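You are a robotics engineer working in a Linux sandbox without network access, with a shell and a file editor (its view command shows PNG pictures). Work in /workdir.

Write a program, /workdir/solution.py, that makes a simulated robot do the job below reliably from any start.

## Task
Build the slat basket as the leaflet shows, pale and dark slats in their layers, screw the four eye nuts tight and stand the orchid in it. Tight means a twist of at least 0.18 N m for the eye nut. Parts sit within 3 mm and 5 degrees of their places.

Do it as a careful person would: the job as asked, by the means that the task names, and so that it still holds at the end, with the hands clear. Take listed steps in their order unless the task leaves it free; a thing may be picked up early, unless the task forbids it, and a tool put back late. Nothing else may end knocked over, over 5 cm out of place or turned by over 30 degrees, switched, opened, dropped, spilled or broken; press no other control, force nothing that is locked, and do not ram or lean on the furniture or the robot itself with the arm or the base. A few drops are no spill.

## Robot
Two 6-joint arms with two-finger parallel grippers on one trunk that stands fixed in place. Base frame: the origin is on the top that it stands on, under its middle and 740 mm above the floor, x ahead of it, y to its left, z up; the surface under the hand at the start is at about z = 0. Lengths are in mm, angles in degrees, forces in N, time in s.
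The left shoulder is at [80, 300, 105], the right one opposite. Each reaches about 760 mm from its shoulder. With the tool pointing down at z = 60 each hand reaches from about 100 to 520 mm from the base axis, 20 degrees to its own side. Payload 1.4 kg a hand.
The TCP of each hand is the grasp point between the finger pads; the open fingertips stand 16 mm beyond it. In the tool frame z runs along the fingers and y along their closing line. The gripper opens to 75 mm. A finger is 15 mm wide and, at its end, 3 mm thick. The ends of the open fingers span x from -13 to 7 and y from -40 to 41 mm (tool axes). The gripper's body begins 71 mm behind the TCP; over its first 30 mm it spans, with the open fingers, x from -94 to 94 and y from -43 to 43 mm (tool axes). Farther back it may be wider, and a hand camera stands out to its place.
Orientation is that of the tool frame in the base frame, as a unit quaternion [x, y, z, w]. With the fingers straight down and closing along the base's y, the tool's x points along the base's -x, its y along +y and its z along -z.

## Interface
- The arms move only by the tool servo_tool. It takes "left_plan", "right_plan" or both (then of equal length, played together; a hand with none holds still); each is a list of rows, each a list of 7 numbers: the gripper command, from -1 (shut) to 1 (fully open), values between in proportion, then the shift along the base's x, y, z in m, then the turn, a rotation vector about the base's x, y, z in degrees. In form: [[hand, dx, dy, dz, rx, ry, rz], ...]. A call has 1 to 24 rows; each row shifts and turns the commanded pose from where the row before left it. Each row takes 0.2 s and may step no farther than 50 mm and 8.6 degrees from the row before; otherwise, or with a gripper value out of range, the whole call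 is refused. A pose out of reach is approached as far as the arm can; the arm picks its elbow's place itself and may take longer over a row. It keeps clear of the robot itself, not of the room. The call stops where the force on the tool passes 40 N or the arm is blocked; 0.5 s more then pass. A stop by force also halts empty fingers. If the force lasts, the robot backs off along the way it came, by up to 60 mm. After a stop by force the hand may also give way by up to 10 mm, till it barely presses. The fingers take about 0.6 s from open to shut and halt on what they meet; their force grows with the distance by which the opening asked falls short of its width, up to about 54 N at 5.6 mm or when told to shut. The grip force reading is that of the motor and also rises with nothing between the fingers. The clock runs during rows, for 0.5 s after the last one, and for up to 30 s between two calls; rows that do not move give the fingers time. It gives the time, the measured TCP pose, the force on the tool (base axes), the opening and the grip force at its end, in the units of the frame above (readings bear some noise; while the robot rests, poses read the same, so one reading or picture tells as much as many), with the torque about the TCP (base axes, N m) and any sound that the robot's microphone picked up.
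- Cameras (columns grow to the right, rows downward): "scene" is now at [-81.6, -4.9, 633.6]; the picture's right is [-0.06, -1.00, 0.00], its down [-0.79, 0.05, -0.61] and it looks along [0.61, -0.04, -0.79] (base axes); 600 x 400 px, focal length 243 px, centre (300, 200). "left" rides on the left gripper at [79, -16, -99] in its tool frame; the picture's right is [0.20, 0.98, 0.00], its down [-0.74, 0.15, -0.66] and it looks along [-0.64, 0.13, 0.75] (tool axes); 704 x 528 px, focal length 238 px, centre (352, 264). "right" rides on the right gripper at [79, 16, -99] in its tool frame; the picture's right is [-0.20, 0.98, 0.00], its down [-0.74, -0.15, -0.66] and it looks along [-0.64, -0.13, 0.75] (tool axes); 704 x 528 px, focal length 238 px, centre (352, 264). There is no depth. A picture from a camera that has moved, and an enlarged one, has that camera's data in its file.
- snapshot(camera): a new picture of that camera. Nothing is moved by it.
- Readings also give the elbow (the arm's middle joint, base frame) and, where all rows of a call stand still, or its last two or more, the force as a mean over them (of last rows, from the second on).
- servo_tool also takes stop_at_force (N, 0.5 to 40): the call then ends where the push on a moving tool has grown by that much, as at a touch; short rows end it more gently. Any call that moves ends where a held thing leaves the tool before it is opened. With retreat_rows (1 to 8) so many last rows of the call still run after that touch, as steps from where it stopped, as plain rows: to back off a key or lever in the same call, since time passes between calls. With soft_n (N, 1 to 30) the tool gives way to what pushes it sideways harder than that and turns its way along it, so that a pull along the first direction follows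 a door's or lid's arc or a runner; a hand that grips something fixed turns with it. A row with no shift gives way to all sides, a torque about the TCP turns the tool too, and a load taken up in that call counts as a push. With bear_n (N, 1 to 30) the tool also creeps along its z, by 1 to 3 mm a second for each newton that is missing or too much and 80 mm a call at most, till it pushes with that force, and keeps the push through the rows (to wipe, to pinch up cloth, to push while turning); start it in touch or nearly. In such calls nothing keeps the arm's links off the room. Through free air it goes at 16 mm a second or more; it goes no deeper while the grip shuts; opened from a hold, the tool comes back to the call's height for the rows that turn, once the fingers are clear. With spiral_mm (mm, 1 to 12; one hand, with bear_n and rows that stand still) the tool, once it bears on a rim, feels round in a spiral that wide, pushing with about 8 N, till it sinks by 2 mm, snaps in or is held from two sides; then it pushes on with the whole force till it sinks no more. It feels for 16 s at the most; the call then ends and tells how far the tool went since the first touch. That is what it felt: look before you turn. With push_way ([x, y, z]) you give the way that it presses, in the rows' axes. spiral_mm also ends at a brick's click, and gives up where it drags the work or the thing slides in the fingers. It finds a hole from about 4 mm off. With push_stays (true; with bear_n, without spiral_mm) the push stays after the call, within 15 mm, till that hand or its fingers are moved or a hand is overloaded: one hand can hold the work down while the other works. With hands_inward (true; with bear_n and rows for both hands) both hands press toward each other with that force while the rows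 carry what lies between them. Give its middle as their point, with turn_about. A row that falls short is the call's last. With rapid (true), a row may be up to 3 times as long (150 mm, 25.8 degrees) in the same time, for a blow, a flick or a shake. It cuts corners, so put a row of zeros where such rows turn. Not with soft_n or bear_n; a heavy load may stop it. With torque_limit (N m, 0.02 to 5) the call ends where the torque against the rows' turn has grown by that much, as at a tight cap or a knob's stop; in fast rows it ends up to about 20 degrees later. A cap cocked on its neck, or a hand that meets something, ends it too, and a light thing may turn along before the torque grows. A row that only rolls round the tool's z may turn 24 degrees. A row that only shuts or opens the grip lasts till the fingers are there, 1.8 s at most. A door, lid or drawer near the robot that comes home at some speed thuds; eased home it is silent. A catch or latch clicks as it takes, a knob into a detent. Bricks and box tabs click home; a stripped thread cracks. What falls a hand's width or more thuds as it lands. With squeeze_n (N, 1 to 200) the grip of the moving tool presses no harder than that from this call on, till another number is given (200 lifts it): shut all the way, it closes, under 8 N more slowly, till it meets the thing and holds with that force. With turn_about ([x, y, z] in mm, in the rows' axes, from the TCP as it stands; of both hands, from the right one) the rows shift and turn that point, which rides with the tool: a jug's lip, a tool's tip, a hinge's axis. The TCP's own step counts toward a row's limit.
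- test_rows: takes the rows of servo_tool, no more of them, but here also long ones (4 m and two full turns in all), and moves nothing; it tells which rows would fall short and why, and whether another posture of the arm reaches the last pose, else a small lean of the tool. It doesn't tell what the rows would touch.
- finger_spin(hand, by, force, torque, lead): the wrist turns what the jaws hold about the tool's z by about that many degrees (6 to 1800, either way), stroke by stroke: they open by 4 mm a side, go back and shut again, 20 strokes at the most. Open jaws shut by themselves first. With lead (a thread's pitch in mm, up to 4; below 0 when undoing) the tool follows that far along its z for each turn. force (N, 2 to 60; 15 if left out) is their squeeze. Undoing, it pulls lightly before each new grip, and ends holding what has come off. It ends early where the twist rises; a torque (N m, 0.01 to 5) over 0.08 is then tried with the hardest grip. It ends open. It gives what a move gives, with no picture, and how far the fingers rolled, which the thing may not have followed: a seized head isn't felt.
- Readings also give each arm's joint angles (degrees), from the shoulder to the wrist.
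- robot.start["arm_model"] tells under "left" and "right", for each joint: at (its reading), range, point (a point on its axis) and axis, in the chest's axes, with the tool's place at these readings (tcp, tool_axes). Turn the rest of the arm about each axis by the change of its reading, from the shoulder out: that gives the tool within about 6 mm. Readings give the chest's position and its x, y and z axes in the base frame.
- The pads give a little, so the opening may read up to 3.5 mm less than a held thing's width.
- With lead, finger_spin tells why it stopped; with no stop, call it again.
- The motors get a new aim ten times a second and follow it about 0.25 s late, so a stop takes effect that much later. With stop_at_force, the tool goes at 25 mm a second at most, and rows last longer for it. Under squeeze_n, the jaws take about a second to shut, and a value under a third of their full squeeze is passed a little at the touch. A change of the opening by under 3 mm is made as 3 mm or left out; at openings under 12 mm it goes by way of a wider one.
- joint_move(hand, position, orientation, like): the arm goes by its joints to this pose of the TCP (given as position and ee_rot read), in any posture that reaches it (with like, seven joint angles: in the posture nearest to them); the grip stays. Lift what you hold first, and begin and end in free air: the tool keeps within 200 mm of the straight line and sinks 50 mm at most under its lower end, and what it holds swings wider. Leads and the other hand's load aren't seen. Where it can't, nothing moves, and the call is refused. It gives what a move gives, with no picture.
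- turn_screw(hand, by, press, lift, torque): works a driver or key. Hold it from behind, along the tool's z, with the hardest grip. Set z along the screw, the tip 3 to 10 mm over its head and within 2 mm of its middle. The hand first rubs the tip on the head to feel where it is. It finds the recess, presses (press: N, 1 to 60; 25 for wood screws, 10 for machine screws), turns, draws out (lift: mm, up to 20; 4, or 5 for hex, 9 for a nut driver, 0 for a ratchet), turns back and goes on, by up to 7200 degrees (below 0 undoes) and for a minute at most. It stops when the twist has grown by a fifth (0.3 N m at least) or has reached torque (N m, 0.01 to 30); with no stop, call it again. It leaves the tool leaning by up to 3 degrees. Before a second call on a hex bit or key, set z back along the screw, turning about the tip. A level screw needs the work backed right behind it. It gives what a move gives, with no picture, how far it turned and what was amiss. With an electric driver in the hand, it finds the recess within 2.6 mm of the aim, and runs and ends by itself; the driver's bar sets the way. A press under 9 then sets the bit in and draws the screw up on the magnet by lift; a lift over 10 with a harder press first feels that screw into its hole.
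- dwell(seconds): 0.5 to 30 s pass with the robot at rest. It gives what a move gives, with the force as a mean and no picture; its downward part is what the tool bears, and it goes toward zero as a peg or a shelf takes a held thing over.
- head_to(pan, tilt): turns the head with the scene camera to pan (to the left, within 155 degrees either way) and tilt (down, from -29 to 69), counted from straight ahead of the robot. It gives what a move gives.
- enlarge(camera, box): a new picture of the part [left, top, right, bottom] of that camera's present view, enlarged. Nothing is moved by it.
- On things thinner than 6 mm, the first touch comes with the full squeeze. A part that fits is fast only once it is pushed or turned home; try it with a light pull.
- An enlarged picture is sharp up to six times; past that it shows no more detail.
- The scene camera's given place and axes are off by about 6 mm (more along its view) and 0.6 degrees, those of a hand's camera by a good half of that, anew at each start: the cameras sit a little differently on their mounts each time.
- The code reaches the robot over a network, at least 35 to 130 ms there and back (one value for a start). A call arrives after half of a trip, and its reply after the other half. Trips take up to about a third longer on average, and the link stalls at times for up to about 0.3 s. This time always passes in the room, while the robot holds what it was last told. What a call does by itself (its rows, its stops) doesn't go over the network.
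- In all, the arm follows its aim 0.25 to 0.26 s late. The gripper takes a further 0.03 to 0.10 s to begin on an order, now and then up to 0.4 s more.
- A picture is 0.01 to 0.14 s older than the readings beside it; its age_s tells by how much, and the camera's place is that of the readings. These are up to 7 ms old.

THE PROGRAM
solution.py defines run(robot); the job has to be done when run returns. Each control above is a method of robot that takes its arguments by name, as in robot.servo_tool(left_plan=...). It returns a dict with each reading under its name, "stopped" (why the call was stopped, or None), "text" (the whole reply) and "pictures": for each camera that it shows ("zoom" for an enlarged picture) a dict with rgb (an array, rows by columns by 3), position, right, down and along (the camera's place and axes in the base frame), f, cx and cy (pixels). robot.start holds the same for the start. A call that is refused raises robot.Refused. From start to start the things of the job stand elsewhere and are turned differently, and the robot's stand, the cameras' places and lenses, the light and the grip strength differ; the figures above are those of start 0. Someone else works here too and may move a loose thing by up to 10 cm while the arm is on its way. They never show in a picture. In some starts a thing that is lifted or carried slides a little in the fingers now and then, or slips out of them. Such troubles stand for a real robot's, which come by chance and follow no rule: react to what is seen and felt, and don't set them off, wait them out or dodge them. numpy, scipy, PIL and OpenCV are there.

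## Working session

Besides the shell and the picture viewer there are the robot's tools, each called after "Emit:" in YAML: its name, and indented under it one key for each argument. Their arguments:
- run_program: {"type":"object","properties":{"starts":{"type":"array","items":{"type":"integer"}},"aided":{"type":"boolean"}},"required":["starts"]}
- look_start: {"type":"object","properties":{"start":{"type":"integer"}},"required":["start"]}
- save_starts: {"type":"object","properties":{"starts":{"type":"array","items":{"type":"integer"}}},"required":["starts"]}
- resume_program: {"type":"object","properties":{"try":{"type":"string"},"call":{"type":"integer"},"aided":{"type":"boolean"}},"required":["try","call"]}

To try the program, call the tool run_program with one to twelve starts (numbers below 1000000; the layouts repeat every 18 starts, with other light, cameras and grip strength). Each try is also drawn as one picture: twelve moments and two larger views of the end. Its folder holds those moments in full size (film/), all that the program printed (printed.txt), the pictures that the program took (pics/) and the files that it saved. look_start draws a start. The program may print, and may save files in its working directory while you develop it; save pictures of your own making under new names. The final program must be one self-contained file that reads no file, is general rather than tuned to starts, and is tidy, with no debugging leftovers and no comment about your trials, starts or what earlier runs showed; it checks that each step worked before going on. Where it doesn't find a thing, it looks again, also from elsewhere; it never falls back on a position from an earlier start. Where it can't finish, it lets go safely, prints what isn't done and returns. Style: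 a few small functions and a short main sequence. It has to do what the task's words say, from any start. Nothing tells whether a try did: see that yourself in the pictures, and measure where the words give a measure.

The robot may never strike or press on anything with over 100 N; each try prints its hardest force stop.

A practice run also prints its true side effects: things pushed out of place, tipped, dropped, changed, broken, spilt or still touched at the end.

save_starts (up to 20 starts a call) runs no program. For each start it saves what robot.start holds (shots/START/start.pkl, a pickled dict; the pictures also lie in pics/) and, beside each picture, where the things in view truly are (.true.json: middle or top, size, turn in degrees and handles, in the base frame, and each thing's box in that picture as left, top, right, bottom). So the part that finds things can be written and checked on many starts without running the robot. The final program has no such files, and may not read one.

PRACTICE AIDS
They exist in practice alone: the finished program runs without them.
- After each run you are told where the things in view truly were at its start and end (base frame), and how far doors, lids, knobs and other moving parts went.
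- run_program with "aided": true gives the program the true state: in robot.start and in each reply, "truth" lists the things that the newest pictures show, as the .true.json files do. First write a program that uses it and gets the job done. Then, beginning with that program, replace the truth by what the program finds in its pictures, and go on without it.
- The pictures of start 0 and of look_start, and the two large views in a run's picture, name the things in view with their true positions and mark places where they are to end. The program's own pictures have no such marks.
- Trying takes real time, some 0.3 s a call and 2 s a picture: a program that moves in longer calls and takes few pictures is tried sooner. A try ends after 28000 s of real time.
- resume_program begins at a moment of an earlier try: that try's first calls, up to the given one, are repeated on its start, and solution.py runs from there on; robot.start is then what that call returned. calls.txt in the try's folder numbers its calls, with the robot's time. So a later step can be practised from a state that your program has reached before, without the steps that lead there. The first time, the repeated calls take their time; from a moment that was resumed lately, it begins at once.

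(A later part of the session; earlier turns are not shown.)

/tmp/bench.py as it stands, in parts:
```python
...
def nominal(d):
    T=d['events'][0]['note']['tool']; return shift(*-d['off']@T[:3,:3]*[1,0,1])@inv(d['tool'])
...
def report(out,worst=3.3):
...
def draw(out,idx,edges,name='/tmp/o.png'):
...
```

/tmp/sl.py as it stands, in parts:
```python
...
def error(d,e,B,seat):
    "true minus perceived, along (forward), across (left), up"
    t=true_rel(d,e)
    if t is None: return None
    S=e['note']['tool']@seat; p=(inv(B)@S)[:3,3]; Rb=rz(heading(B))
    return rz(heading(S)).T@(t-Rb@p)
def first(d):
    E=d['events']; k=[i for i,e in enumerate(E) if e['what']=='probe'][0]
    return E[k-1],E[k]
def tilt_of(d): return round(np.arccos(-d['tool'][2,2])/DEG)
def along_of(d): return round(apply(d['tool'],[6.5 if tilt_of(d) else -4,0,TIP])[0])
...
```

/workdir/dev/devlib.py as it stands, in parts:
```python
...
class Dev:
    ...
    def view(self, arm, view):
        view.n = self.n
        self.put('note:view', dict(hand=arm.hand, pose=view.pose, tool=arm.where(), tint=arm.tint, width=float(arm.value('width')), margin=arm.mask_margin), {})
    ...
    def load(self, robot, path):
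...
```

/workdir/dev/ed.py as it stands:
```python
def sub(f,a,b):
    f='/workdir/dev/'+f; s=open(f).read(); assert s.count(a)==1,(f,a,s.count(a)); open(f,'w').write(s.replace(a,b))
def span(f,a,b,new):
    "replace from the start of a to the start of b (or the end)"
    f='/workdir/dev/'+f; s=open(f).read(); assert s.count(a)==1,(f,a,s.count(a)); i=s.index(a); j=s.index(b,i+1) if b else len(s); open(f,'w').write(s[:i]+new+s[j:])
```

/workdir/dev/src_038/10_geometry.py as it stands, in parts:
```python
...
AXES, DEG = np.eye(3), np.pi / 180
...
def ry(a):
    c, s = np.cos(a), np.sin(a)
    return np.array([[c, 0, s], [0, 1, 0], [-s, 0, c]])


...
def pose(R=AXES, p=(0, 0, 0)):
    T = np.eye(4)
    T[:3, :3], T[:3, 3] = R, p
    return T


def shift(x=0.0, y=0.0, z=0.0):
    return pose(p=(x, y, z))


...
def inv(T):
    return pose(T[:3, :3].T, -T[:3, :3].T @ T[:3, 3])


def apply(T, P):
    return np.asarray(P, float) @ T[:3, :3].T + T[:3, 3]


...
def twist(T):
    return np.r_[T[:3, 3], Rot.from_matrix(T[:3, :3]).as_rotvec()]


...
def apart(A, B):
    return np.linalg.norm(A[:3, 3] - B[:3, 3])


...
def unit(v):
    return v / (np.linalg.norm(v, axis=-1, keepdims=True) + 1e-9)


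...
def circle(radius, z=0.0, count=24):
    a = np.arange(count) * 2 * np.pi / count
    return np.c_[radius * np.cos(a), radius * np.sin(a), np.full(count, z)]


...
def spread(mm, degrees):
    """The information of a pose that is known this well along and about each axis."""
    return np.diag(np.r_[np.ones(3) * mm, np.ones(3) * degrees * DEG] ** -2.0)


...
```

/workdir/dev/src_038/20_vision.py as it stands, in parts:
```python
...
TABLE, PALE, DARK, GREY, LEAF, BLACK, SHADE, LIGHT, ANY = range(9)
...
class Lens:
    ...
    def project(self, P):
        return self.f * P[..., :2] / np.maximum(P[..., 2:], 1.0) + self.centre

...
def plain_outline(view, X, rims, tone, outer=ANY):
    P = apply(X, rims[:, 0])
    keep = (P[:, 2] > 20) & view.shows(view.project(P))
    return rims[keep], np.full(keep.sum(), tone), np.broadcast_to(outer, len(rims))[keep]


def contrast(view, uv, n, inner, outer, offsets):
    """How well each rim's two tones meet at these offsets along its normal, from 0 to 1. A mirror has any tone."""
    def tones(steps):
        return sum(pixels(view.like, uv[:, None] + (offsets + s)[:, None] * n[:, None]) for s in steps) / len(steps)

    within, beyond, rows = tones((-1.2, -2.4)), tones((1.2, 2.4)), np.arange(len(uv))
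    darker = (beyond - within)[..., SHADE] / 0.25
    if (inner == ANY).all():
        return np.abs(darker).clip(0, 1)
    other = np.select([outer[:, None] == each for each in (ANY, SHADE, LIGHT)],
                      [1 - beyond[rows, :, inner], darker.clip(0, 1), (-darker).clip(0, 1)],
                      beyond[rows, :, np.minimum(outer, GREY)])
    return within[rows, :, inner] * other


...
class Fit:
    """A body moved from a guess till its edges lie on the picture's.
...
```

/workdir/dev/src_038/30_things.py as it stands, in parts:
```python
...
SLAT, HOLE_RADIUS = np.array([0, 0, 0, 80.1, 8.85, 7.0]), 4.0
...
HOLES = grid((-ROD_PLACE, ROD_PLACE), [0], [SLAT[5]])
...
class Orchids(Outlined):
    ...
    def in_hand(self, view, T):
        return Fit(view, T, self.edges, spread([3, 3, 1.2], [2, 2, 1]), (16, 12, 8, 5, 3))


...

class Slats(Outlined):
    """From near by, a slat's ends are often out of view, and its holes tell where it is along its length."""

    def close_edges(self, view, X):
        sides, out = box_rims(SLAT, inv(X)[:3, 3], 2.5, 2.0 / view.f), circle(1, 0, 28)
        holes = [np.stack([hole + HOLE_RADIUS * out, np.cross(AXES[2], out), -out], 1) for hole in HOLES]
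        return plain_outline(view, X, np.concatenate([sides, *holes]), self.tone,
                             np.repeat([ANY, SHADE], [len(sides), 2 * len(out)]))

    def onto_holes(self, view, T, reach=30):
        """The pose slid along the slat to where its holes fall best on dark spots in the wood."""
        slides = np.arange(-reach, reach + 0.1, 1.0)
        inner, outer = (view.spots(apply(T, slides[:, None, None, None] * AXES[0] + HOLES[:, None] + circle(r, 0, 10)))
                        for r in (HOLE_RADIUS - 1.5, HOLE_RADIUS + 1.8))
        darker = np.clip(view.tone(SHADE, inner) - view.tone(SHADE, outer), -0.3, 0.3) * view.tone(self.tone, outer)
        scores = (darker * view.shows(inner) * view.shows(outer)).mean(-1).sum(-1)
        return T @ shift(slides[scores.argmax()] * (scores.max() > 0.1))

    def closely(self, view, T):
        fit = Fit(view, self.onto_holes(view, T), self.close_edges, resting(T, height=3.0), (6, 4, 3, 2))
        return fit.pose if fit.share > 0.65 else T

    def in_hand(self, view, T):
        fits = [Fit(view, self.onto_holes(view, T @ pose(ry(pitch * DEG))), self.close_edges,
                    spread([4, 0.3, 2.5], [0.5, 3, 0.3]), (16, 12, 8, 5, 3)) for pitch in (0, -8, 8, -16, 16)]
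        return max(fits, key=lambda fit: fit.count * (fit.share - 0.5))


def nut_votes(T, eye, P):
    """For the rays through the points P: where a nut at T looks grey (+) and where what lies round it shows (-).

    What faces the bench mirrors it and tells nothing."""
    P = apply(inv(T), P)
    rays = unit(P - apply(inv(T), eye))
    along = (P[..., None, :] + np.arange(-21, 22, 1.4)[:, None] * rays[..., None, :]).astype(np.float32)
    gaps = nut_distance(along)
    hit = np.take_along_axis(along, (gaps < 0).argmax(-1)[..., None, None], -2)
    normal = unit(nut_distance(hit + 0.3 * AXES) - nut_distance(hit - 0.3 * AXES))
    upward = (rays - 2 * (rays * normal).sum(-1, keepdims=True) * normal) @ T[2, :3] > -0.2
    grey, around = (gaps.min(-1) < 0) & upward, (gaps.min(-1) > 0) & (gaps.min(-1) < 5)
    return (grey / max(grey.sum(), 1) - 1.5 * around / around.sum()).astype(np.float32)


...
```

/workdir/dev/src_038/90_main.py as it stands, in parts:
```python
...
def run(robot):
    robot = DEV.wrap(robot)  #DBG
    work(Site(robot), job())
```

View /tmp/o.png

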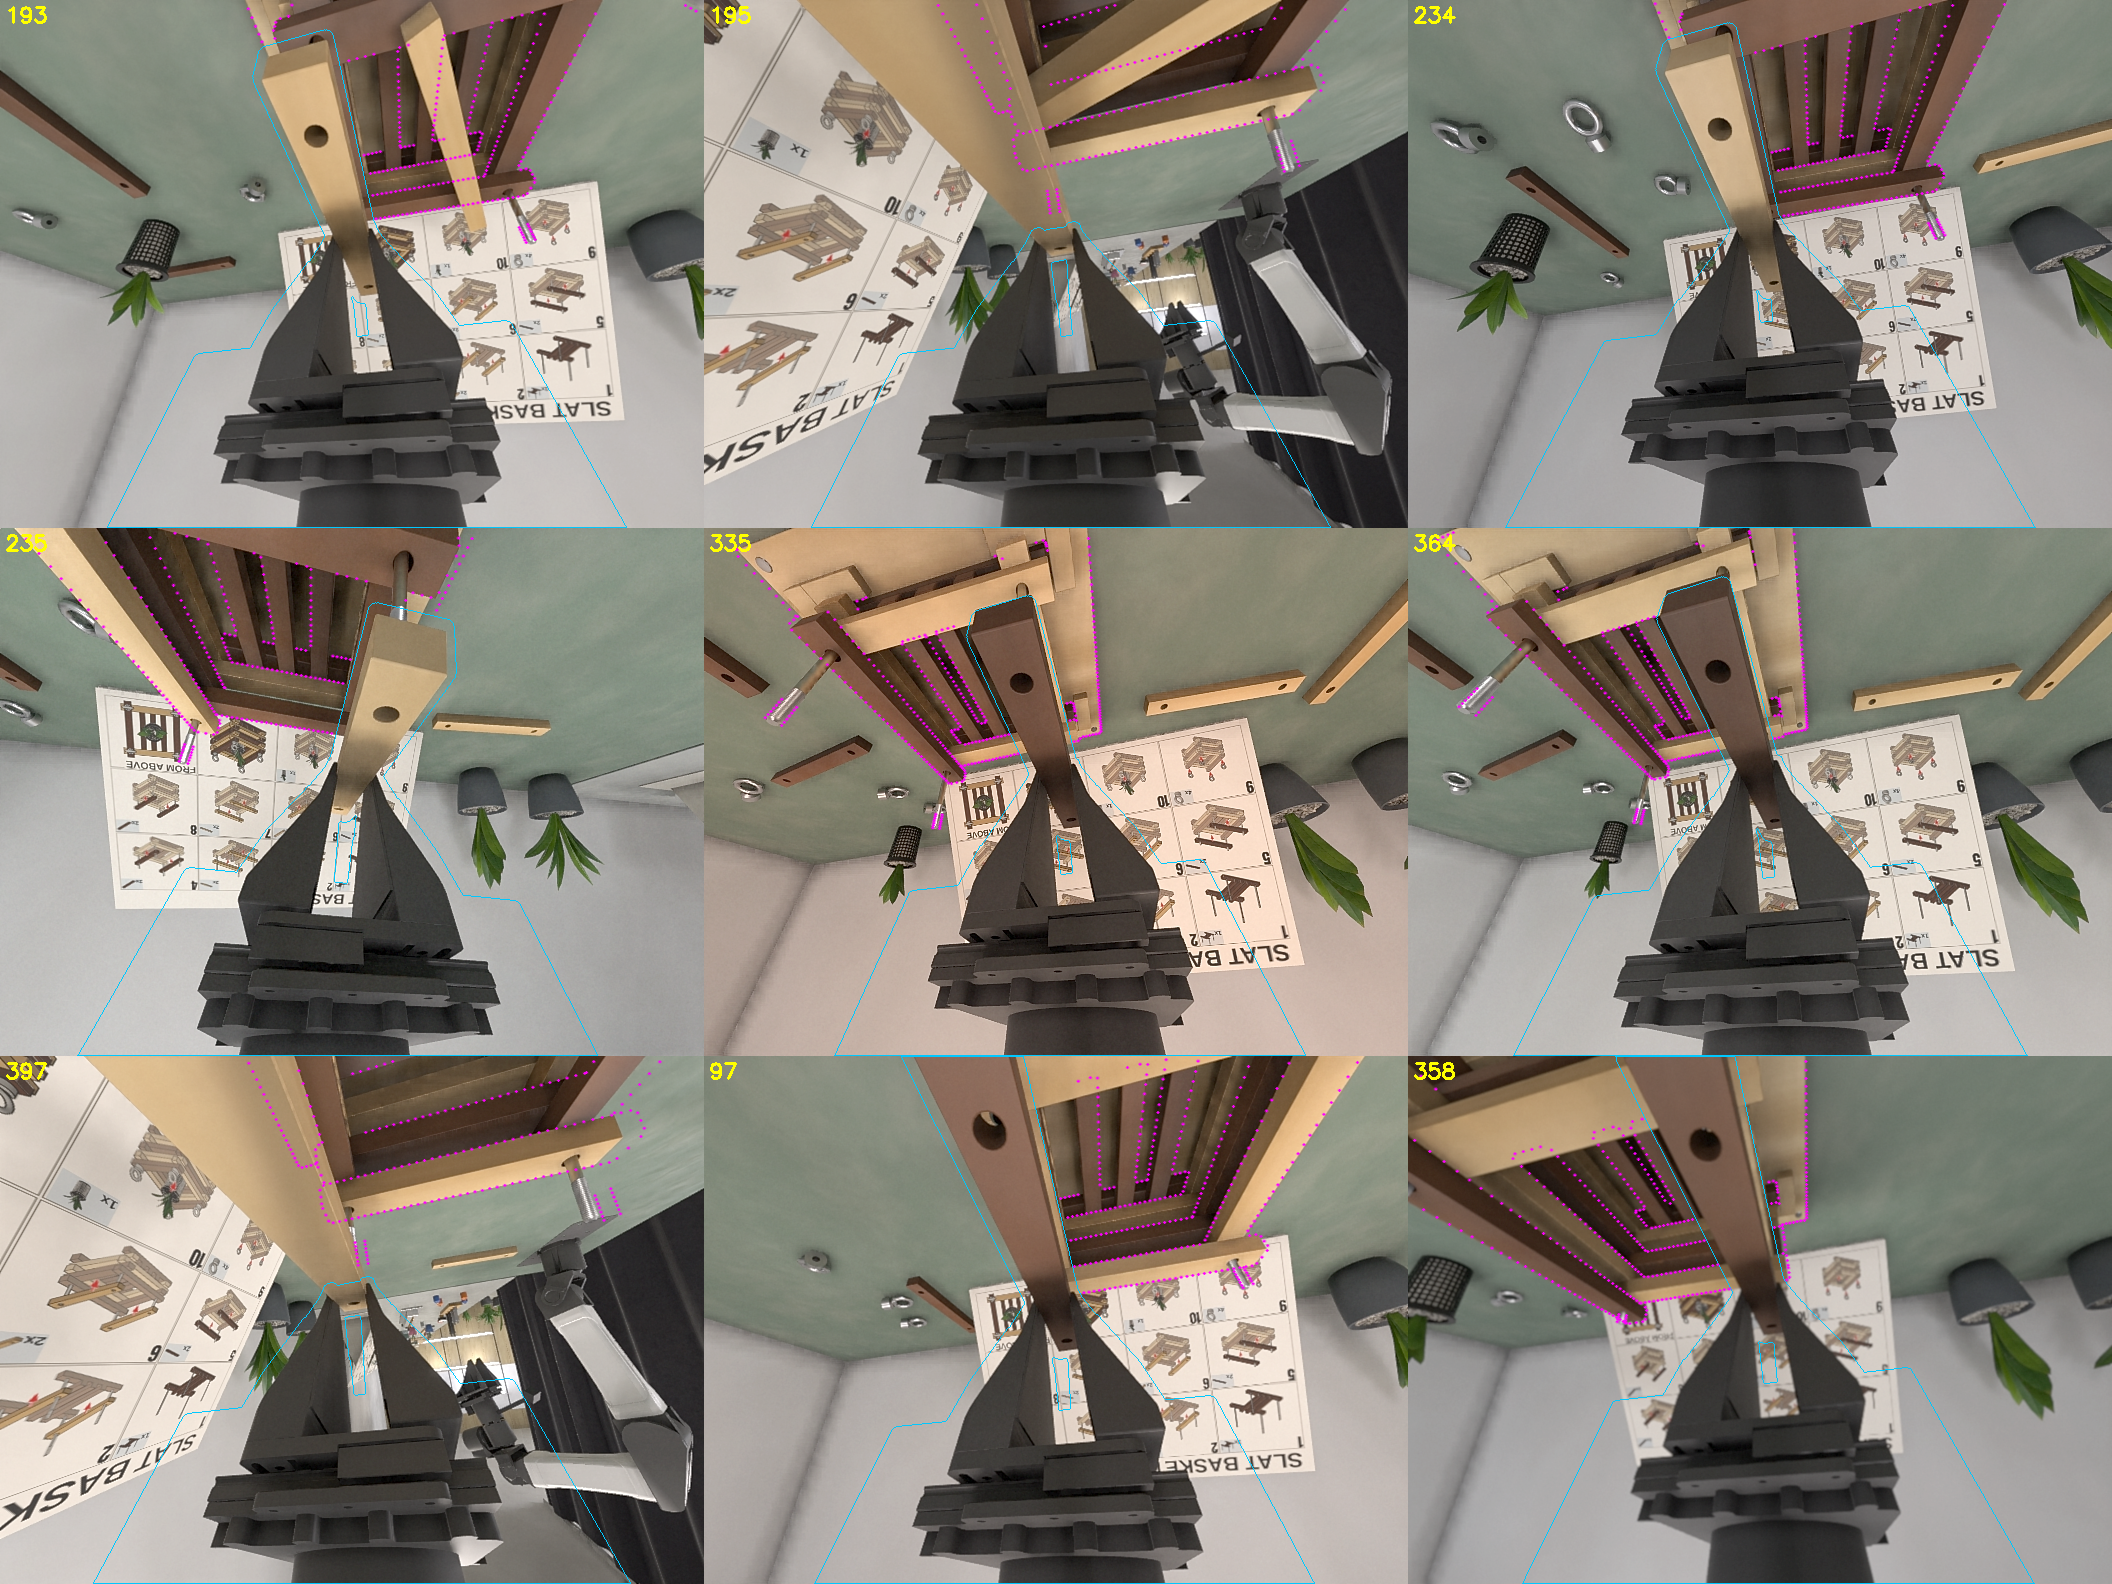

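```bash
cd /workdir/dev; cat > /tmp/e.py <<'E'
from ed import *
sub('30_things','''class Slats(Outlined):
    """From near by, a slat's ends are often out of view, and its holes tell where it is along its length."""
''','''def slat_lines(half=(80.0, 8.9, 6.75)):
    """Points on a slat's edges and round its holes, each with the edge's direction and the two faces that meet there."""
    for (axis, i, j), si, sj in itertools.product(((0, 1, 2), (1, 2, 0), (2, 0, 1)), (-1, 1), (-1, 1)):
        for along in np.arange(1 - half[axis], half[axis] - 0.9, 0.5):
            yield (si * AXES[i] + sj * AXES[j]) * half + along * AXES[axis], AXES[axis], si * AXES[i], sj * AXES[j]
    for hole, out in itertools.product(HOLES, circle(1, 0, 40)):
        yield [*hole[:2], half[2]] + (HOLE_RADIUS - 0.15) * out, np.cross(AXES[2], out), AXES[2], AXES[2]


class Slats(Outlined):
    """From near by, a slat's ends are often out of view, and its holes tell where it is along its length."""

    lines = np.array(list(slat_lines()))

    def all_edges(self, view, X):
        """The edges that show, spaced evenly in the picture, but for the faint ones between two upright faces."""
        places, ways, to_eye = self.lines[:, 0], self.lines[:, 1], inv(X)[:3, 3] - self.lines[:, 0]
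        facing = (self.lines[:, 2:] * unit(to_eye)[:, None]).sum(-1) > 0.03
        rims = np.stack([places, ways, np.cross(ways, unit(to_eye))], 1)[facing.any(1) & ~(facing.all(1) & (ways[:, 2] == 1))]
        cells = view.project(apply(X, rims[:, 0])) // 7
        return plain_outline(view, X, rims[np.unique(cells @ [1, 1j], return_index=True)[1]], ANY)
''')
span('30_things','''        fits = [Fit(view, self.onto_holes(view, T @ pose(ry(pitch''','''

def nut_votes''','''        """A fit far from the pose expected has to be the better for it."""
        guesses = [T, T @ shift(-3), T @ shift(3), self.onto_holes(view, T), *(T @ pose(ry(a * DEG)) for a in (-7, 7, -14, 14))]
        fits = [Fit(view, guess, self.all_edges, spread([3, 0.5, 2.5], [0.5, 3, 0.4]), (20, 14, 9, 5, 3)) for guess in guesses]
        return max(fits, key=lambda fit: fit.share - min(apart(fit.pose, T) / 100, 0.1))
''')
E
cat ed.py; PYTHONPATH=. python3 /tmp/e.py; sed -n '/def in_hand(self, view, T):/,+6p' src/30_things.py | sed -n 8,20p
cat > /tmp/b6.py <<'E'
import sys; sys.path.insert(0,'/tmp'); from bench import *
k=int(sys.argv[1]); out=run(lambda kind,v,T: kind.in_hand(v,T),IDX[k::2]); pickle.dump(out,open(f'/tmp/all{k}.pkl','wb'))
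E
export OMP_NUM_THREADS=1; (python3 /tmp/b6.py 0 & python3 /tmp/b6.py 1; wait); python3 -c "
import sys; sys.path.insert(0,'/tmp'); from bench import *
out={**pickle.load(open('/tmp/all0.pkl','rb')),**pickle.load(open('/tmp/all1.pkl','rb'))}; pickle.dump(out,open('/tmp/all.pkl','wb')); report(dict(sorted(out.items())),3.6)
print(np.percentile([s for _,S in out.values() for s in S],[0,1,5,20,50]))
for i,(seats,sh) in sorted(out.items()):
    d=D[i]; c=[(twist(inv(nominal(d))@x)/[1,1,1,DEG,DEG,DEG])[[0,2,4]].round(1) for x in seats]
    if np.abs(c).max()>4.5: s=first(d)[0]; print(i,tilt_of(d),along_of(d),c,np.round(sh,2),error(d,s,s['B'],seats[-1]).round(1))
"
```

```text
def sub(f,a,b):
    f='/workdir/dev/'+f; s=open(f).read(); assert s.count(a)==1,(f,a,s.count(a)); open(f,'w').write(s.replace(a,b))
def span(f,a,b,new):
    "replace from the start of a to the start of b (or the end)"
    f='/workdir/dev/'+f; s=open(f).read(); assert s.count(a)==1,(f,a,s.count(a)); i=s.index(a); j=s.index(b,i+1) if b else len(s); open(f,'w').write(s[:i]+new+s[j:])
    def in_hand(self, view, T):
        fits = [Fit(view, self.onto_holes(view, T @ pose(ry(pitch * DEG))), self.close_edges,
                    spread([4, 0.3, 2.5], [0.5, 3, 0.3]), (16, 12, 8, 5, 3)) for pitch in (0, -8, 8, -16, 16)]
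        return max(fits, key=lambda fit: fit.count * (fit.share - 0.5))


def nut_votes(T, eye, P):
    def in_hand(self, view, T):
        guesses = [T @ shift(z=-slid) for slid in range(0, 14, 2)]
        return best_fit(view, guesses, self.edges, spread([3, 0.5, 2.5], [1, 1.5, 1]), (12, 8, 5, 3, 2))


def slat_kind(name, tone):
23 6_start51 9 l 40 0 e [ 4.1  1.5 -0.1] nom [2.9 1.  0.8] sight 0.57 [0.77 0.76] [[-0.2, 2.2, 0.1], [-0.3, 2.2, 0.2]]
35 6_start52 7 r 20 0 e [-5.  -0.   4.5] nom [ 0.2 -1.   3.8] sight 0.84 [0.75 0.67] [[0.9, 0.8, -0.1], [5.6, -1.6, -4.3]]
42 6_start52 13 r 20 20 e [-4.5  3.2  7.1] nom [-0.1  1.   2. ] sight 0.83 [0.81 0.77] [[3.7, -2.7, -2.3], [5.3, -4.8, -4.5]]
92 6_start62 7 r 20 0 e [-6.1  0.7  5.7] nom [-2.7 -0.4  3.6] sight 0.82 [0.75 0.81] [[-1.2, 0.8, 0.2], [2.6, -2.6, -2.1]]
97 6_start62 12 r 20 20 e [-3.7 -0.8  1.6] nom [-4.6 -0.4  2.8] sight 0.74 [0.99 1.  ] [[-0.6, 1.0, 0.5], [-0.8, 1.1, 0.5]]
105 6_start63 6 r 32 0 e [-14.5   0.9   4.8] nom [ 1.8 -1.4  1.1] sight 0.89 [0.77 0.74] [[6.0, -2.8, -1.2], [15.9, -4.1, -0.3]]
132 6_start65 5 r 20 0 e [-3.7  1.4  5. ] nom [1.3 0.5 1.7] sight 0.78 [0.78 0.73] [[0.9, 0.7, -0.1], [5.4, -2.4, -3.7]]
140 6_start65 13 r 26 40 e [-9.2  2.1  5.8] nom [-2.1  0.3  3. ] sight 0.75 [0.88 0.74] [[2.3, 0.4, -0.7], [7.1, -1.0, 0.1]]
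152 6_start66 10 l 40 -40 e [ 4.7  0.4 -0.7] nom [2.3 0.1 0.1] sight 0.71 [0.83 0.88] [[-0.2, 0.1, 0.7], [-2.2, 0.5, 0.8]]
163 6_start67 7 r 20 0 e [-3.9  0.1  5.8] nom [ 1.4 -1.7  0.8] sight 0.79 [0.75 0.73] [[3.3, -2.8, -1.8], [5.4, -4.7, -2.8]]
170 6_start67 13 r 20 20 e [-3.2  3.3  6.4] nom [0.9 1.2 1.1] sight 0.82 [0.82 0.73] [[5.3, -4.2, -1.3], [5.3, -6.3, -2.8]]
176 7_start55 5 r 20 0 e [-5.9  3.   4.9] nom [-1.1  1.9  1.7] sight 0.82 [0.81 0.82] [[0.7, -0.3, -0.1], [5.1, -3.5, -3.3]]
177 7_start55 6 r 32 0 e [-5.8  0.4  3.5] nom [-0.1 -1.2  0.4] sight 0.92 [0.73 0.77] [[4.9, -3.4, -1.4], [5.8, -3.9, -1.2]]
193 7_start56 8 r 20 0 e [-2.6  4.3 -0.1] nom [-3.5  4.7  0.7] sight 0.58 [0.94 0.96] [[-0.5, -0.2, 0.6], [-0.5, -0.5, 0.6]]
194 7_start56 9 l 40 20 e [-2.7  6.4  0.8] nom [-2.2  6.4  1.2] sight 0.44 [0.8 0.8] [[-0.1, 0.9, 0.2], [-0.0, 0.5, 0.1]]
195 7_start56 10 r 40 58 e [10.2  5.3 -0.6] nom [10.2  5.9 -2. ] sight 0.34 [0.94 0.89] [[-0.1, -0.4, -0.2], [0.3, -0.4, -0.2]]
202 7_start57 6 r 40 40 e [-3.3  1.5  6.7] nom [0.9 0.2 5.1] sight 0.87 [0.77 0.76] [[5.3, -1.9, -0.8], [5.1, -1.8, -0.8]]
234 7_start59 8 r 20 0 e [ 1.6 -5.3  2.4] nom [ 1.3 -5.2  3.2] sight 0.78 [0.92 0.96] [[-0.6, 1.8, 0.3], [-0.5, 1.3, 0.4]]
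235 7_start59 9 l 32 0 e [ 2.4 -3.9 10. ] nom [ 1.7 -4.1 10.6] sight 0.64 [0.85 0.87] [[-0.3, 1.7, 0.2], [-0.2, 1.5, 0.2]]
267 7_start68 7 r 20 0 e [-4.5  0.6  7.7] nom [ 1.2 -1.2  3.5] sight 0.84 [0.77 0.76] [[2.2, -3.1, -2.2], [5.5, -4.6, -2.8]]
268 7_start68 7 r 20 0 e [-3.9  0.1  6.6] nom [ 0.3 -1.2  3.2] sight 0.83 [0.74 0.72] [[-0.2, -1.0, -0.3], [4.1, -4.4, -2.6]]
269 7_start68 7 r 20 0 e [-3.7  0.   6.4] nom [ 1.6 -1.2  4.7] sight 0.84 [0.75 0.73] [[0.8, 1.1, -0.3], [4.7, -1.8, -2.3]]
270 7_start68 7 r 20 0 e [-6.5 -0.2  8.9] nom [ 1.2 -2.   3.7] sight 0.85 [0.74 0.69] [[2.9, -2.2, -2.2], [7.4, -4.5, -3.5]]
274 7_start68 10 r 40 0 e [ 4.1 -0.2 -2. ] nom [ 1.2  0.3 -1.1] sight 0.67 [0.79 0.75] [[-2.4, 1.4, 0.2], [-2.3, 1.3, 0.2]]
308 7_start80 6 r 40 20 e [0.3 3.6 1.1] nom [2.2 3.2 0.8] sight 0.88 [0.63 0.72] [[2.6, -0.2, 0.1], [2.6, -0.3, 0.1]]
309 7_start80 7 r 20 0 e [-4.8  0.1  4.8] nom [-0.5 -1.1  4.8] sight 0.85 [0.73 0.72] [[-0.6, 1.4, 0.1], [3.9, -0.9, -3.4]]
335 7_start84 5 r 20 0 e [-1.8  3.3  2.2] nom [-1.8  3.   2.1] sight 0.73 [0.8  0.73] [[-0.4, -0.6, 0.3], [-0.3, -0.8, 0.2]]
340 7_start84 10 r 40 0 e [ 4.6  0.1 -0.5] nom [2.4 0.3 0.9] sight 0.81 [0.82 0.85] [[-0.7, 2.0, -0.3], [-2.3, 2.4, -0.0]]
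357 8_start101 12 r 26 40 e [-4.1  1.4  0.6] nom [-6.7  1.3  3.7] sight 0.63 [0.96 0.95] [[-1.9, 1.1, -1.3], [-2.5, 3.5, 0.9]]
358 8_start101 13 r 26 20 e [-4.2  2.1  1.4] nom [-3.7  2.1  1.5] sight 0.67 [0.85 0.84] [[-0.4, 0.3, 0.3], [0.8, -0.7, -0.7]]
364 8_start102 5 r 20 0 e [-4.6  4.9  5.1] nom [0.6 3.7 2.3] sight 0.76 [0.75 0.69] [[0.2, -0.2, 0.0], [4.9, -3.3, -3.8]]
396 8_start74 9 l 40 0 e [3.2 2.5 0.5] nom [0.3 2.1 1.2] sight 0.71 [0.65 0.72] [[-1.9, 2.0, 0.6], [-2.0, 2.1, 0.5]]
397 8_start74 10 r 40 58 e [0.3 5.  2.7] nom [0.6 5.5 2.1] sight 0.51 [0.94 0.93] [[0.2, -0.6, -0.1], [-0.3, -0.6, -0.2]]
398 8_start74 10 l 40 -72 e [4.  0.3 0.2] nom [0.5 0.2 0.4] sight 0.82 [0.99 0.88] [[0.0, -1.1, 0.6], [-2.6, -0.8, 0.9]]
408 8_start75 7 r 20 0 e [-4.3  0.   4.5] nom [ 0.3 -0.8  2.2] sight 0.81 [0.79 0.74] [[0.4, -0.3, 0.0], [4.8, -3.1, -3.7]]
470 8_start86 13 r 26 0 e [-6.8  1.7  6.1] nom [-1.3  0.1  1.6] sight 0.78 [0.75 0.7 ] [[-0.7, 0.8, -0.3], [5.7, -3.5, -2.7]]
490 8_start90 5 r 20 0 e [-4.2  2.   5.7] nom [-0.1  0.8  2.3] sight 0.82 [0.82 0.91] [[0.7, -0.6, 0.1], [4.4, -4.1, -2.1]]
all 388 new [-0.18  0.17  1.15] [1.96 1.38 1.65] old [-0.17  0.17  1.16] [1.99 1.39 1.66] nom [-0.07  0.12  1.83] [1.45 1.35 1.49] chg [1.18 0.73 0.62]
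20 202 new [-0.56  0.19  1.29] [1.51 1.27 1.77] old [-0.58  0.19  1.31] [1.56 1.28 1.78] nom [-0.27  0.15  2.08] [1.12 1.2  1.22] chg [1.13 0.83 0.76]
26 64 new [-0.58 -0.2   1.59] [1.87 1.25 1.25] old [-0.55 -0.2   1.58] [1.79 1.25 1.24] nom [-0.66 -0.28  2.46] [1.61 1.24 1.22] chg [1.06 0.68 0.48]
32 54 new [0.23 0.16 0.72] [2.52 1.42 1.64] old [0.23 0.16 0.72] [2.53 1.43 1.67] nom [0.3  0.02 1.2 ] [1.28 1.47 1.79] chg [1.52 0.63 0.41]
40 66 new [1.06 0.52 0.65] [2.17 1.66 1.45] old [1.1  0.51 0.65] [2.23 1.66 1.46] nom [0.82 0.52 0.89] [1.78 1.63 1.63] chg [1.07 0.39 0.24]
[0.54 0.63 0.71 0.78 0.88]
35 20 0 [array([ 0.6,  2.1, -0.1]), array([ 5.3, -0.2, -4.3])] [0.75 0.67] [-5.  -0.   4.5]
42 20 20 [array([ 3.3, -2.6, -2.3]), array([ 4.9, -4.7, -4.5])] [0.81 0.77] [-4.5  3.2  7.1]
105 32 0 [array([ 6.5, -2.1, -1.2]), array([16.4, -3.4, -0.3])] [0.77 0.74] [-14.5   0.9   4.8]
132 20 0 [array([ 0.7,  0.1, -0.1]), array([ 5.2, -3. , -3.7])] [0.78 0.73] [-3.7  1.4  5. ]
140 26 40 [array([ 2.3, -1.4, -0.7]), array([ 7.1, -2.7,  0.1])] [0.88 0.74] [-9.2  2.1  5.8]
163 20 0 [array([ 3.4, -2.8, -1.8]), array([ 5.5, -4.7, -2.8])] [0.75 0.73] [-3.9  0.1  5.8]
170 20 20 [array([ 4.5, -3. , -1.3]), array([ 4.4, -5.1, -2.8])] [0.82 0.73] [-3.2  3.3  6.4]
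176 20 0 [array([ 0.7,  0.4, -0.1]), array([ 5.1, -2.8, -3.3])] [0.81 0.82] [-5.9  3.   4.9]
177 32 0 [array([ 5. , -2.4, -1.4]), array([ 5.9, -2.8, -1.2])] [0.73 0.77] [-5.8  0.4  3.5]
267 20 0 [array([ 2.7, -2.3, -2.2]), array([ 5.9, -3.8, -2.8])] [0.77 0.76] [-4.5  0.6  7.7]
269 20 0 [array([ 1.5,  1.4, -0.3]), array([ 5.3, -1.5, -2.3])] [0.75 0.73] [-3.7  0.   6.4]
270 20 0 [array([ 3.5, -2.3, -2.2]), array([ 8. , -4.6, -3.5])] [0.74 0.69] [-6.5 -0.2  8.9]
284 32 0 [array([ 5.4, -1.8, -1.1]), array([ 1.1,  0.3, -0. ])] [0.77 0.71] [ 0.4 -0.4  0. ]
364 20 0 [array([0.7, 0.7, 0. ]), array([ 5.4, -2.4, -3.8])] [0.75 0.69] [-4.6  4.9  5.1]
408 20 0 [array([0.2, 0.5, 0. ]), array([ 4.6, -2.2, -3.7])] [0.79 0.74] [-4.3  0.   4.5]
425 40 20 [array([-0.2, -5.4,  0.1]), array([ 0.4, -5.6,  0. ])] [0.85 0.79] [ 0.6 -1.1 -0.1]
470 26 0 [array([-0.7,  0.2, -0.3]), array([ 5.7, -4.2, -2.7])] [0.75 0.7 ] [-6.8  1.7  6.1]Traceback (most recent call last):
  File "/tmp/e.py", line 2, in <module>
    sub('30_things','''class Slats(Outlined):
    ~~~^^^^^^^^^^^^^^^^^^^^^^^^^^^^^^^^^^^^^^
        """From near by, a slat's ends are often out of view, and its holes tell where it is along its length."""
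        ^^^^^^^^^^^^^^^^^^^^^^^^^^^^^^^^^^^^^^^^^^^^^^^^^^^^^^^^^^^^^^^^^^^^^^^^^^^^^^^^^^^^^^^^^^^^^^^^^^^^^^^^^
    ...<20 lines>...
            return plain_outline(view, X, rims[np.unique(cells @ [1, 1j], return_index=True)[1]], ANY)
            ^^^^^^^^^^^^^^^^^^^^^^^^^^^^^^^^^^^^^^^^^^^^^^^^^^^^^^^^^^^^^^^^^^^^^^^^^^^^^^^^^^^^^^^^^^
    ''')
    ^^^^
  File "/workdir/dev/ed.py", line 2, in sub
    f='/workdir/dev/'+f; s=open(f).read(); assert s.count(a)==1,(f,a,s.count(a)); open(f,'w').write(s.replace(a,b))
                           ~~~~^^^
FileNotFoundError: [Errno 2] No such file or directory: '/workdir/dev/30_things'
```

```bash
cd /workdir/dev; sed -i "s#'30_things'#'src/30_things.py'#" /tmp/e.py; PYTHONPATH=. python3 /tmp/e.py || exit
cat > /tmp/b7.py <<'E'
import sys; sys.path.insert(0,'/tmp'); from bench import *
out={**pickle.load(open('/tmp/all0.pkl','rb')),**pickle.load(open('/tmp/all1.pkl','rb'))}; pickle.dump(out,open('/tmp/all.pkl','wb')); report(dict(sorted(out.items())),3.8)
print(np.percentile([s for _,S in out.values() for s in S],[0,1,5,20,50]))
for i,(seats,sh) in sorted(out.items()):
    d=D[i]; c=[(twist(inv(nominal(d))@x)/[1,1,1,DEG,DEG,DEG])[[0,2,4]].round(1).tolist() for x in seats]
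    if np.abs(c).max()>3.5 or min(sh)<.8: s=first(d)[0]; print(i,tilt_of(d),along_of(d),c,np.round(sh,2),error(d,s,s['B'],seats[-1]).round(1))
E
export OMP_NUM_THREADS=1; time (python3 /tmp/b6.py 0 & python3 /tmp/b6.py 1; wait); python3 /tmp/b7.py
```

```text
51 6_start53 8 r 20 20 e [-6.5  0.3  1.1] nom [-0.1  0.3 -1.8] sight 0.86 [0.69 0.89] [[-0.3, 2.0, 1.2], [6.6, -2.0, 0.3]]
53 6_start53 10 r 32 0 e [ 2.8 -4.5 -0.3] nom [-0.1 -2.8  3.1] sight 0.71 [0.59 0.72] [[-3.6, 2.4, 1.0], [-3.7, 3.1, 0.7]]
97 6_start62 12 r 20 20 e [-4.5 -0.6  2.5] nom [-4.6 -0.4  2.8] sight 0.74 [1.   0.98] [[-0.0, 0.2, -0.1], [-0.0, 0.2, -0.1]]
136 6_start65 9 l 32 0 e [ 2.5  3.1 -0.9] nom [3.  2.2 0.4] sight 0.69 [0.78 0.76] [[1.0, -0.0, 0.7], [0.4, 0.9, -0.0]]
193 7_start56 8 r 20 0 e [-3.3  4.3  0.3] nom [-3.5  4.7  0.7] sight 0.58 [0.99 0.98] [[0.1, -0.7, -0.2], [0.2, -0.9, -0.0]]
194 7_start56 9 l 40 20 e [-3.9  6.5  0.4] nom [-2.2  6.4  1.2] sight 0.44 [0.97 0.88] [[1.1, 1.0, -0.8], [1.1, 0.9, -0.8]]
195 7_start56 10 r 40 58 e [6.  5.7 0.3] nom [10.2  5.9 -2. ] sight 0.34 [0.96 0.95] [[3.6, -1.2, -0.4], [4.4, -1.3, -0.3]]
234 7_start59 8 r 20 0 e [ 0.9 -5.3  2.9] nom [ 1.3 -5.2  3.2] sight 0.78 [1.   0.99] [[0.1, 0.9, -0.3], [0.1, 0.8, -0.2]]
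235 7_start59 9 l 32 0 e [ 0.9 -3.8  9.7] nom [ 1.7 -4.1 10.6] sight 0.64 [0.99 0.95] [[1.3, 1.8, -0.9], [1.2, 1.7, -0.8]]
351 8_start101 7 r 20 0 e [-3.5 -2.9  0.7] nom [-0.8 -2.3  3.6] sight 0.82 [0.92 0.67] [[-0.8, 1.8, -0.1], [2.8, 3.1, 2.1]]
357 8_start101 12 r 26 40 e [-3.9  1.5  1.4] nom [-6.7  1.3  3.7] sight 0.63 [0.95 0.95] [[-6.5, 2.4, 0.7], [-2.8, 2.8, -0.0]]
358 8_start101 13 r 26 20 e [-3.6  2.1  1.1] nom [-3.7  2.1  1.5] sight 0.67 [0.94 0.99] [[0.2, -0.1, -0.1], [0.2, -0.3, 0.0]]
366 8_start102 7 r 20 0 e [ 5.4 -1.8 -5.2] nom [-0.5  0.5  1.2] sight 0.7 [0.95 0.69] [[-0.1, 1.3, -0.4], [-5.9, 7.1, -0.3]]
397 8_start74 10 r 40 58 e [-4.6  5.4  3.8] nom [0.6 5.5 2.1] sight 0.51 [1.   0.98] [[3.8, -1.4, -0.2], [4.6, -1.6, -0.2]]
all 388 new [-0.52  0.07  0.99] [1.28 1.41 1.31] old [-0.17  0.17  1.16] [1.99 1.39 1.66] nom [-0.07  0.12  1.83] [1.45 1.35 1.49] chg [0.7  0.7  0.33]
20 202 new [-0.65  0.02  1.21] [1.07 1.23 1.05] old [-0.58  0.19  1.31] [1.56 1.28 1.78] nom [-0.27  0.15  2.08] [1.12 1.2  1.22] chg [0.73 0.61 0.31]
26 64 new [-0.8  -0.08  1.24] [1.26 1.15 1.43] old [-0.55 -0.2   1.58] [1.79 1.25 1.24] nom [-0.66 -0.28  2.46] [1.61 1.24 1.22] chg [0.7  0.77 0.36]
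32 54 new [-0.04  0.02  0.12] [1.43 1.77 1.84] old [0.23 0.16 0.72] [2.53 1.43 1.67] nom [0.3  0.02 1.2 ] [1.28 1.47 1.79] chg [0.66 1.01 0.41]
40 66 new [-0.24  0.45  0.72] [1.57 1.71 0.98] old [1.1  0.51 0.65] [2.23 1.66 1.46] nom [0.82 0.52 0.89] [1.78 1.63 1.63] chg [0.57 0.45 0.27]
[0.59 0.69 0.83 0.92 0.97]
20 26 20 [[0.6, -0.3, -0.2], [-1.3, 1.6, 0.8]] [0.98 0.71] [ 1.9 -0.8 -1.2]
40 32 40 [[3.1, -1.7, -0.0], [4.0, -1.7, 0.1]] [0.98 0.98] [-2.7 -2.4  1. ]
51 20 20 [[-0.6, 1.0, 1.2], [6.4, -3.0, 0.3]] [0.69 0.89] [-6.5  0.3  1.1]
53 32 0 [[-2.8, 2.7, 1.0], [-2.9, 3.4, 0.7]] [0.59 0.72] [ 2.8 -4.5 -0.3]
77 32 20 [[1.7, 0.6, -0.5], [0.2, 4.5, -1.2]] [0.98 0.67] [ 0.9  2.9 -3.4]
108 32 0 [[-0.8, -0.1, 1.1], [-0.0, 1.8, -0.8]] [0.78 0.83] [ 1.6  3.4 -3.7]
110 26 0 [[0.4, 2.0, -0.2], [-1.2, 3.2, 1.0]] [0.97 0.73] [-0.2 -1.3 -0.6]
136 32 0 [[1.1, 0.3, 0.7], [0.5, 1.2, -0.0]] [0.78 0.76] [ 2.5  3.1 -0.9]
162 32 20 [[1.1, 2.6, -0.2], [-1.4, 7.7, -0.4]] [0.98 0.74] [ 1.7 -3.4 -4.7]
182 26 0 [[-0.1, 3.2, -1.3], [-0.7, 3.4, -0.8]] [0.69 0.78] [ 1.   1.  -3.9]
195 40 58 [[3.4, -2.1, -0.4], [4.2, -2.3, -0.3]] [0.96 0.95] [6.  5.7 0.3]
202 40 40 [[1.3, 0.6, 0.4], [-1.9, 3.2, 1.4]] [0.99 0.78] [ 2.7 -2.2  1.7]
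203 40 40 [[1.8, 0.3, 0.1], [-0.3, 2.5, 0.4]] [1.   0.68] [-0.5 -2.7  2.1]
218 32 20 [[1.1, 2.3, -0.7], [-0.5, 4.0, 0.6]] [0.93 0.81] [ 1.8 -1.9 -1.5]
248 40 -20 [[3.4, -0.4, 0.1], [3.0, -0.5, 0.5]] [0.95 0.79] [ 0.  -0.5  1.4]
250 40 -20 [[3.7, 2.9, -0.4], [3.1, 2.9, -0.1]] [0.97 0.76] [ 0.3 -0.6  1.3]
263 26 0 [[-0.2, 5.3, -2.0], [1.8, 0.6, -1.2]] [0.67 0.91] [-1.8  0.5  1.7]
326 32 0 [[0.8, 0.2, -0.2], [0.6, 0.4, -0.2]] [0.77 0.79] [-0.7  0.2 -0.2]
328 26 0 [[-0.6, 3.7, -0.6], [-0.7, 4.6, -1.1]] [0.88 0.86] [ 1.1  1.  -1.3]
350 40 20 [[1.7, 0.4, -0.5], [1.7, 0.1, -0.3]] [0.78 0.98] [0.4 1.  0.5]
351 20 0 [[-0.8, 1.7, -0.1], [2.8, 3.0, 2.1]] [0.92 0.67] [-3.5 -2.9  0.7]
357 26 40 [[-6.5, 2.0, 0.7], [-2.7, 2.3, -0.0]] [0.95 0.95] [-3.9  1.5  1.4]
366 20 0 [[-0.2, 0.6, -0.4], [-6.0, 6.4, -0.3]] [0.95 0.69] [ 5.4 -1.8 -5.2]
394 32 20 [[-0.1, 0.2, -0.1], [-3.2, 3.5, 0.7]] [0.99 0.65] [ 2.4 -1.5 -1.4]
397 40 58 [[4.4, -1.4, -0.2], [5.3, -1.5, -0.2]] [1.   0.98] [-4.6  5.4  3.8]
425 40 20 [[1.8, -5.6, -0.8], [1.8, -5.7, -0.7]] [0.94 0.97] [-0.9 -1.2  0.1]
436 20 20 [[1.0, 1.6, -0.1], [-0.8, 4.0, 1.3]] [0.86 0.93] [ 1.  -1.1  0.4]
453 40 -40 [[3.4, -1.2, -0.3], [2.8, -1.6, 0.1]] [0.83 0.79] [-0.   0.4  0.7]
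460 26 0 [[-3.7, 6.2, -1.7], [-4.0, 6.7, -1.7]] [0.67 0.72] [ 0.7  1.5 -3.9]
464 20 40 [[0.2, 1.3, 0.1], [2.4, 3.2, 2.8]] [0.98 0.72] [-2.1 -1.   1.1]
483 20 0 [[-0.5, 2.9, -0.0], [-1.2, 3.9, 0.2]] [0.91 0.99] [ 0.1 -1.8 -1. ]
real	2m22.299s
user	3m37.990s
sys	0m1.283s
```

```bash
cd /workdir/dev; cat > /tmp/e.py <<'E'
from ed import *
sub('src/20_vision.py','''        return np.abs(darker).clip(0, 1)
''','''        return np.maximum(np.abs(darker), np.abs((beyond - within)[..., [PALE, DARK]].sum(-1))).clip(0, 1)
''')
E
PYTHONPATH=. python3 /tmp/e.py || exit
cat > /tmp/b8.py <<'E'
import sys; sys.path.insert(0,'/tmp'); from bench import *
idx=[20,51,53,77,108,110,136,162,182,202,203,218,263,326,351,366,394,460,464,357,397,436]
out=run(lambda kind,v,T: kind.in_hand(v,T),idx)
for i,(seats,sh) in sorted(out.items()):
    d=D[i]; c=[(twist(inv(nominal(d))@x)/[1,1,1,DEG,DEG,DEG])[[0,2,4]].round(1).tolist() for x in seats]
    s=first(d)[0]; print(i,tilt_of(d),along_of(d),c,np.round(sh,2),error(d,s,s['B'],seats[-1]).round(1))
w=sorted(idx,key=lambda i:min(out[i][1]))[:6]+[357,397]
draw(out,w,lambda k,v,X:k.all_edges(v,X))
E
python3 /tmp/b8.py
```

```text
20 26 20 [[0.6, -0.3, -0.3], [-1.3, 1.6, 0.8]] [0.98 0.74] [ 1.9 -0.8 -1.2]
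51 20 20 [[-0.6, 1.0, 1.2], [6.2, -3.0, 0.3]] [0.67 0.88] [-6.3  0.3  1.1]
53 32 0 [[1.1, 1.0, -0.7], [1.0, 0.8, -0.4]] [0.98 0.97] [-1.1 -3.   2.3]
77 32 20 [[1.7, 0.6, -0.5], [0.2, 4.6, -1.2]] [1.   0.67] [ 0.9  3.1 -3.5]
108 32 0 [[0.2, 2.0, -1.0], [-0.0, 2.7, -1.5]] [0.8  0.77] [ 1.6  3.8 -4.6]
110 26 0 [[0.4, 2.0, -0.2], [-1.2, 3.2, 1.0]] [0.97 0.73] [-0.2 -1.3 -0.6]
136 32 0 [[1.0, 0.4, 0.7], [1.0, 2.0, -0.8]] [0.76 0.82] [ 2.   3.4 -1.7]
162 32 20 [[1.1, 2.6, -0.1], [1.0, 2.9, -0.3]] [1.  0.9] [-0.8 -1.1  0.2]
182 26 0 [[-0.1, 3.1, -1.2], [-0.7, 3.4, -0.8]] [0.71 0.76] [ 1.   1.  -3.9]
202 40 40 [[1.3, 0.6, 0.4], [-1.9, 3.2, 1.4]] [1.   0.78] [ 2.7 -2.2  1.7]
203 40 40 [[1.8, 0.3, 0.1], [-0.3, 2.5, 0.4]] [1.   0.68] [-0.5 -2.7  2.1]
218 32 20 [[-0.4, 3.5, 0.6], [-1.9, 3.9, 0.7]] [0.75 0.83] [ 3.3 -1.8 -1.4]
263 26 0 [[-0.2, 5.3, -2.0], [-0.3, 5.7, -2.1]] [0.66 0.68] [ 0.3  2.7 -3.3]
326 32 0 [[0.8, 0.2, -0.2], [0.6, 0.3, -0.1]] [0.78 0.79] [-0.7  0.2 -0.1]
351 20 0 [[-0.9, 1.7, -0.1], [-0.8, 1.5, 0.1]] [0.97 0.89] [ 0.1 -2.2  2.2]
357 26 40 [[-1.8, 2.3, 0.2], [-2.1, 2.3, 0.1]] [0.97 0.97] [-4.5  1.6  1.4]
366 20 0 [[-0.2, 0.6, -0.3], [-6.2, 5.8, 0.3]] [0.98 0.7 ] [ 5.6 -1.6 -4.6]
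394 32 20 [[-0.1, 0.2, -0.1], [-3.2, 3.3, 0.8]] [0.99 0.65] [ 2.4 -1.4 -1.2]
397 40 58 [[4.2, -1.3, -0.2], [5.0, -1.5, -0.3]] [1.   0.99] [-4.4  5.4  3.8]
436 20 20 [[0.9, 1.7, -0.2], [-0.8, 4.0, 1.3]] [0.98 0.93] [ 1.  -1.1  0.4]
460 26 0 [[-3.7, 6.2, -1.7], [-3.9, 6.7, -1.7]] [0.67 0.72] [ 0.6  1.5 -3.8]
464 20 40 [[0.8, 1.3, 0.3], [0.5, 3.7, 2.3]] [0.98 0.75] [-0.2 -1.1  0.6]
```

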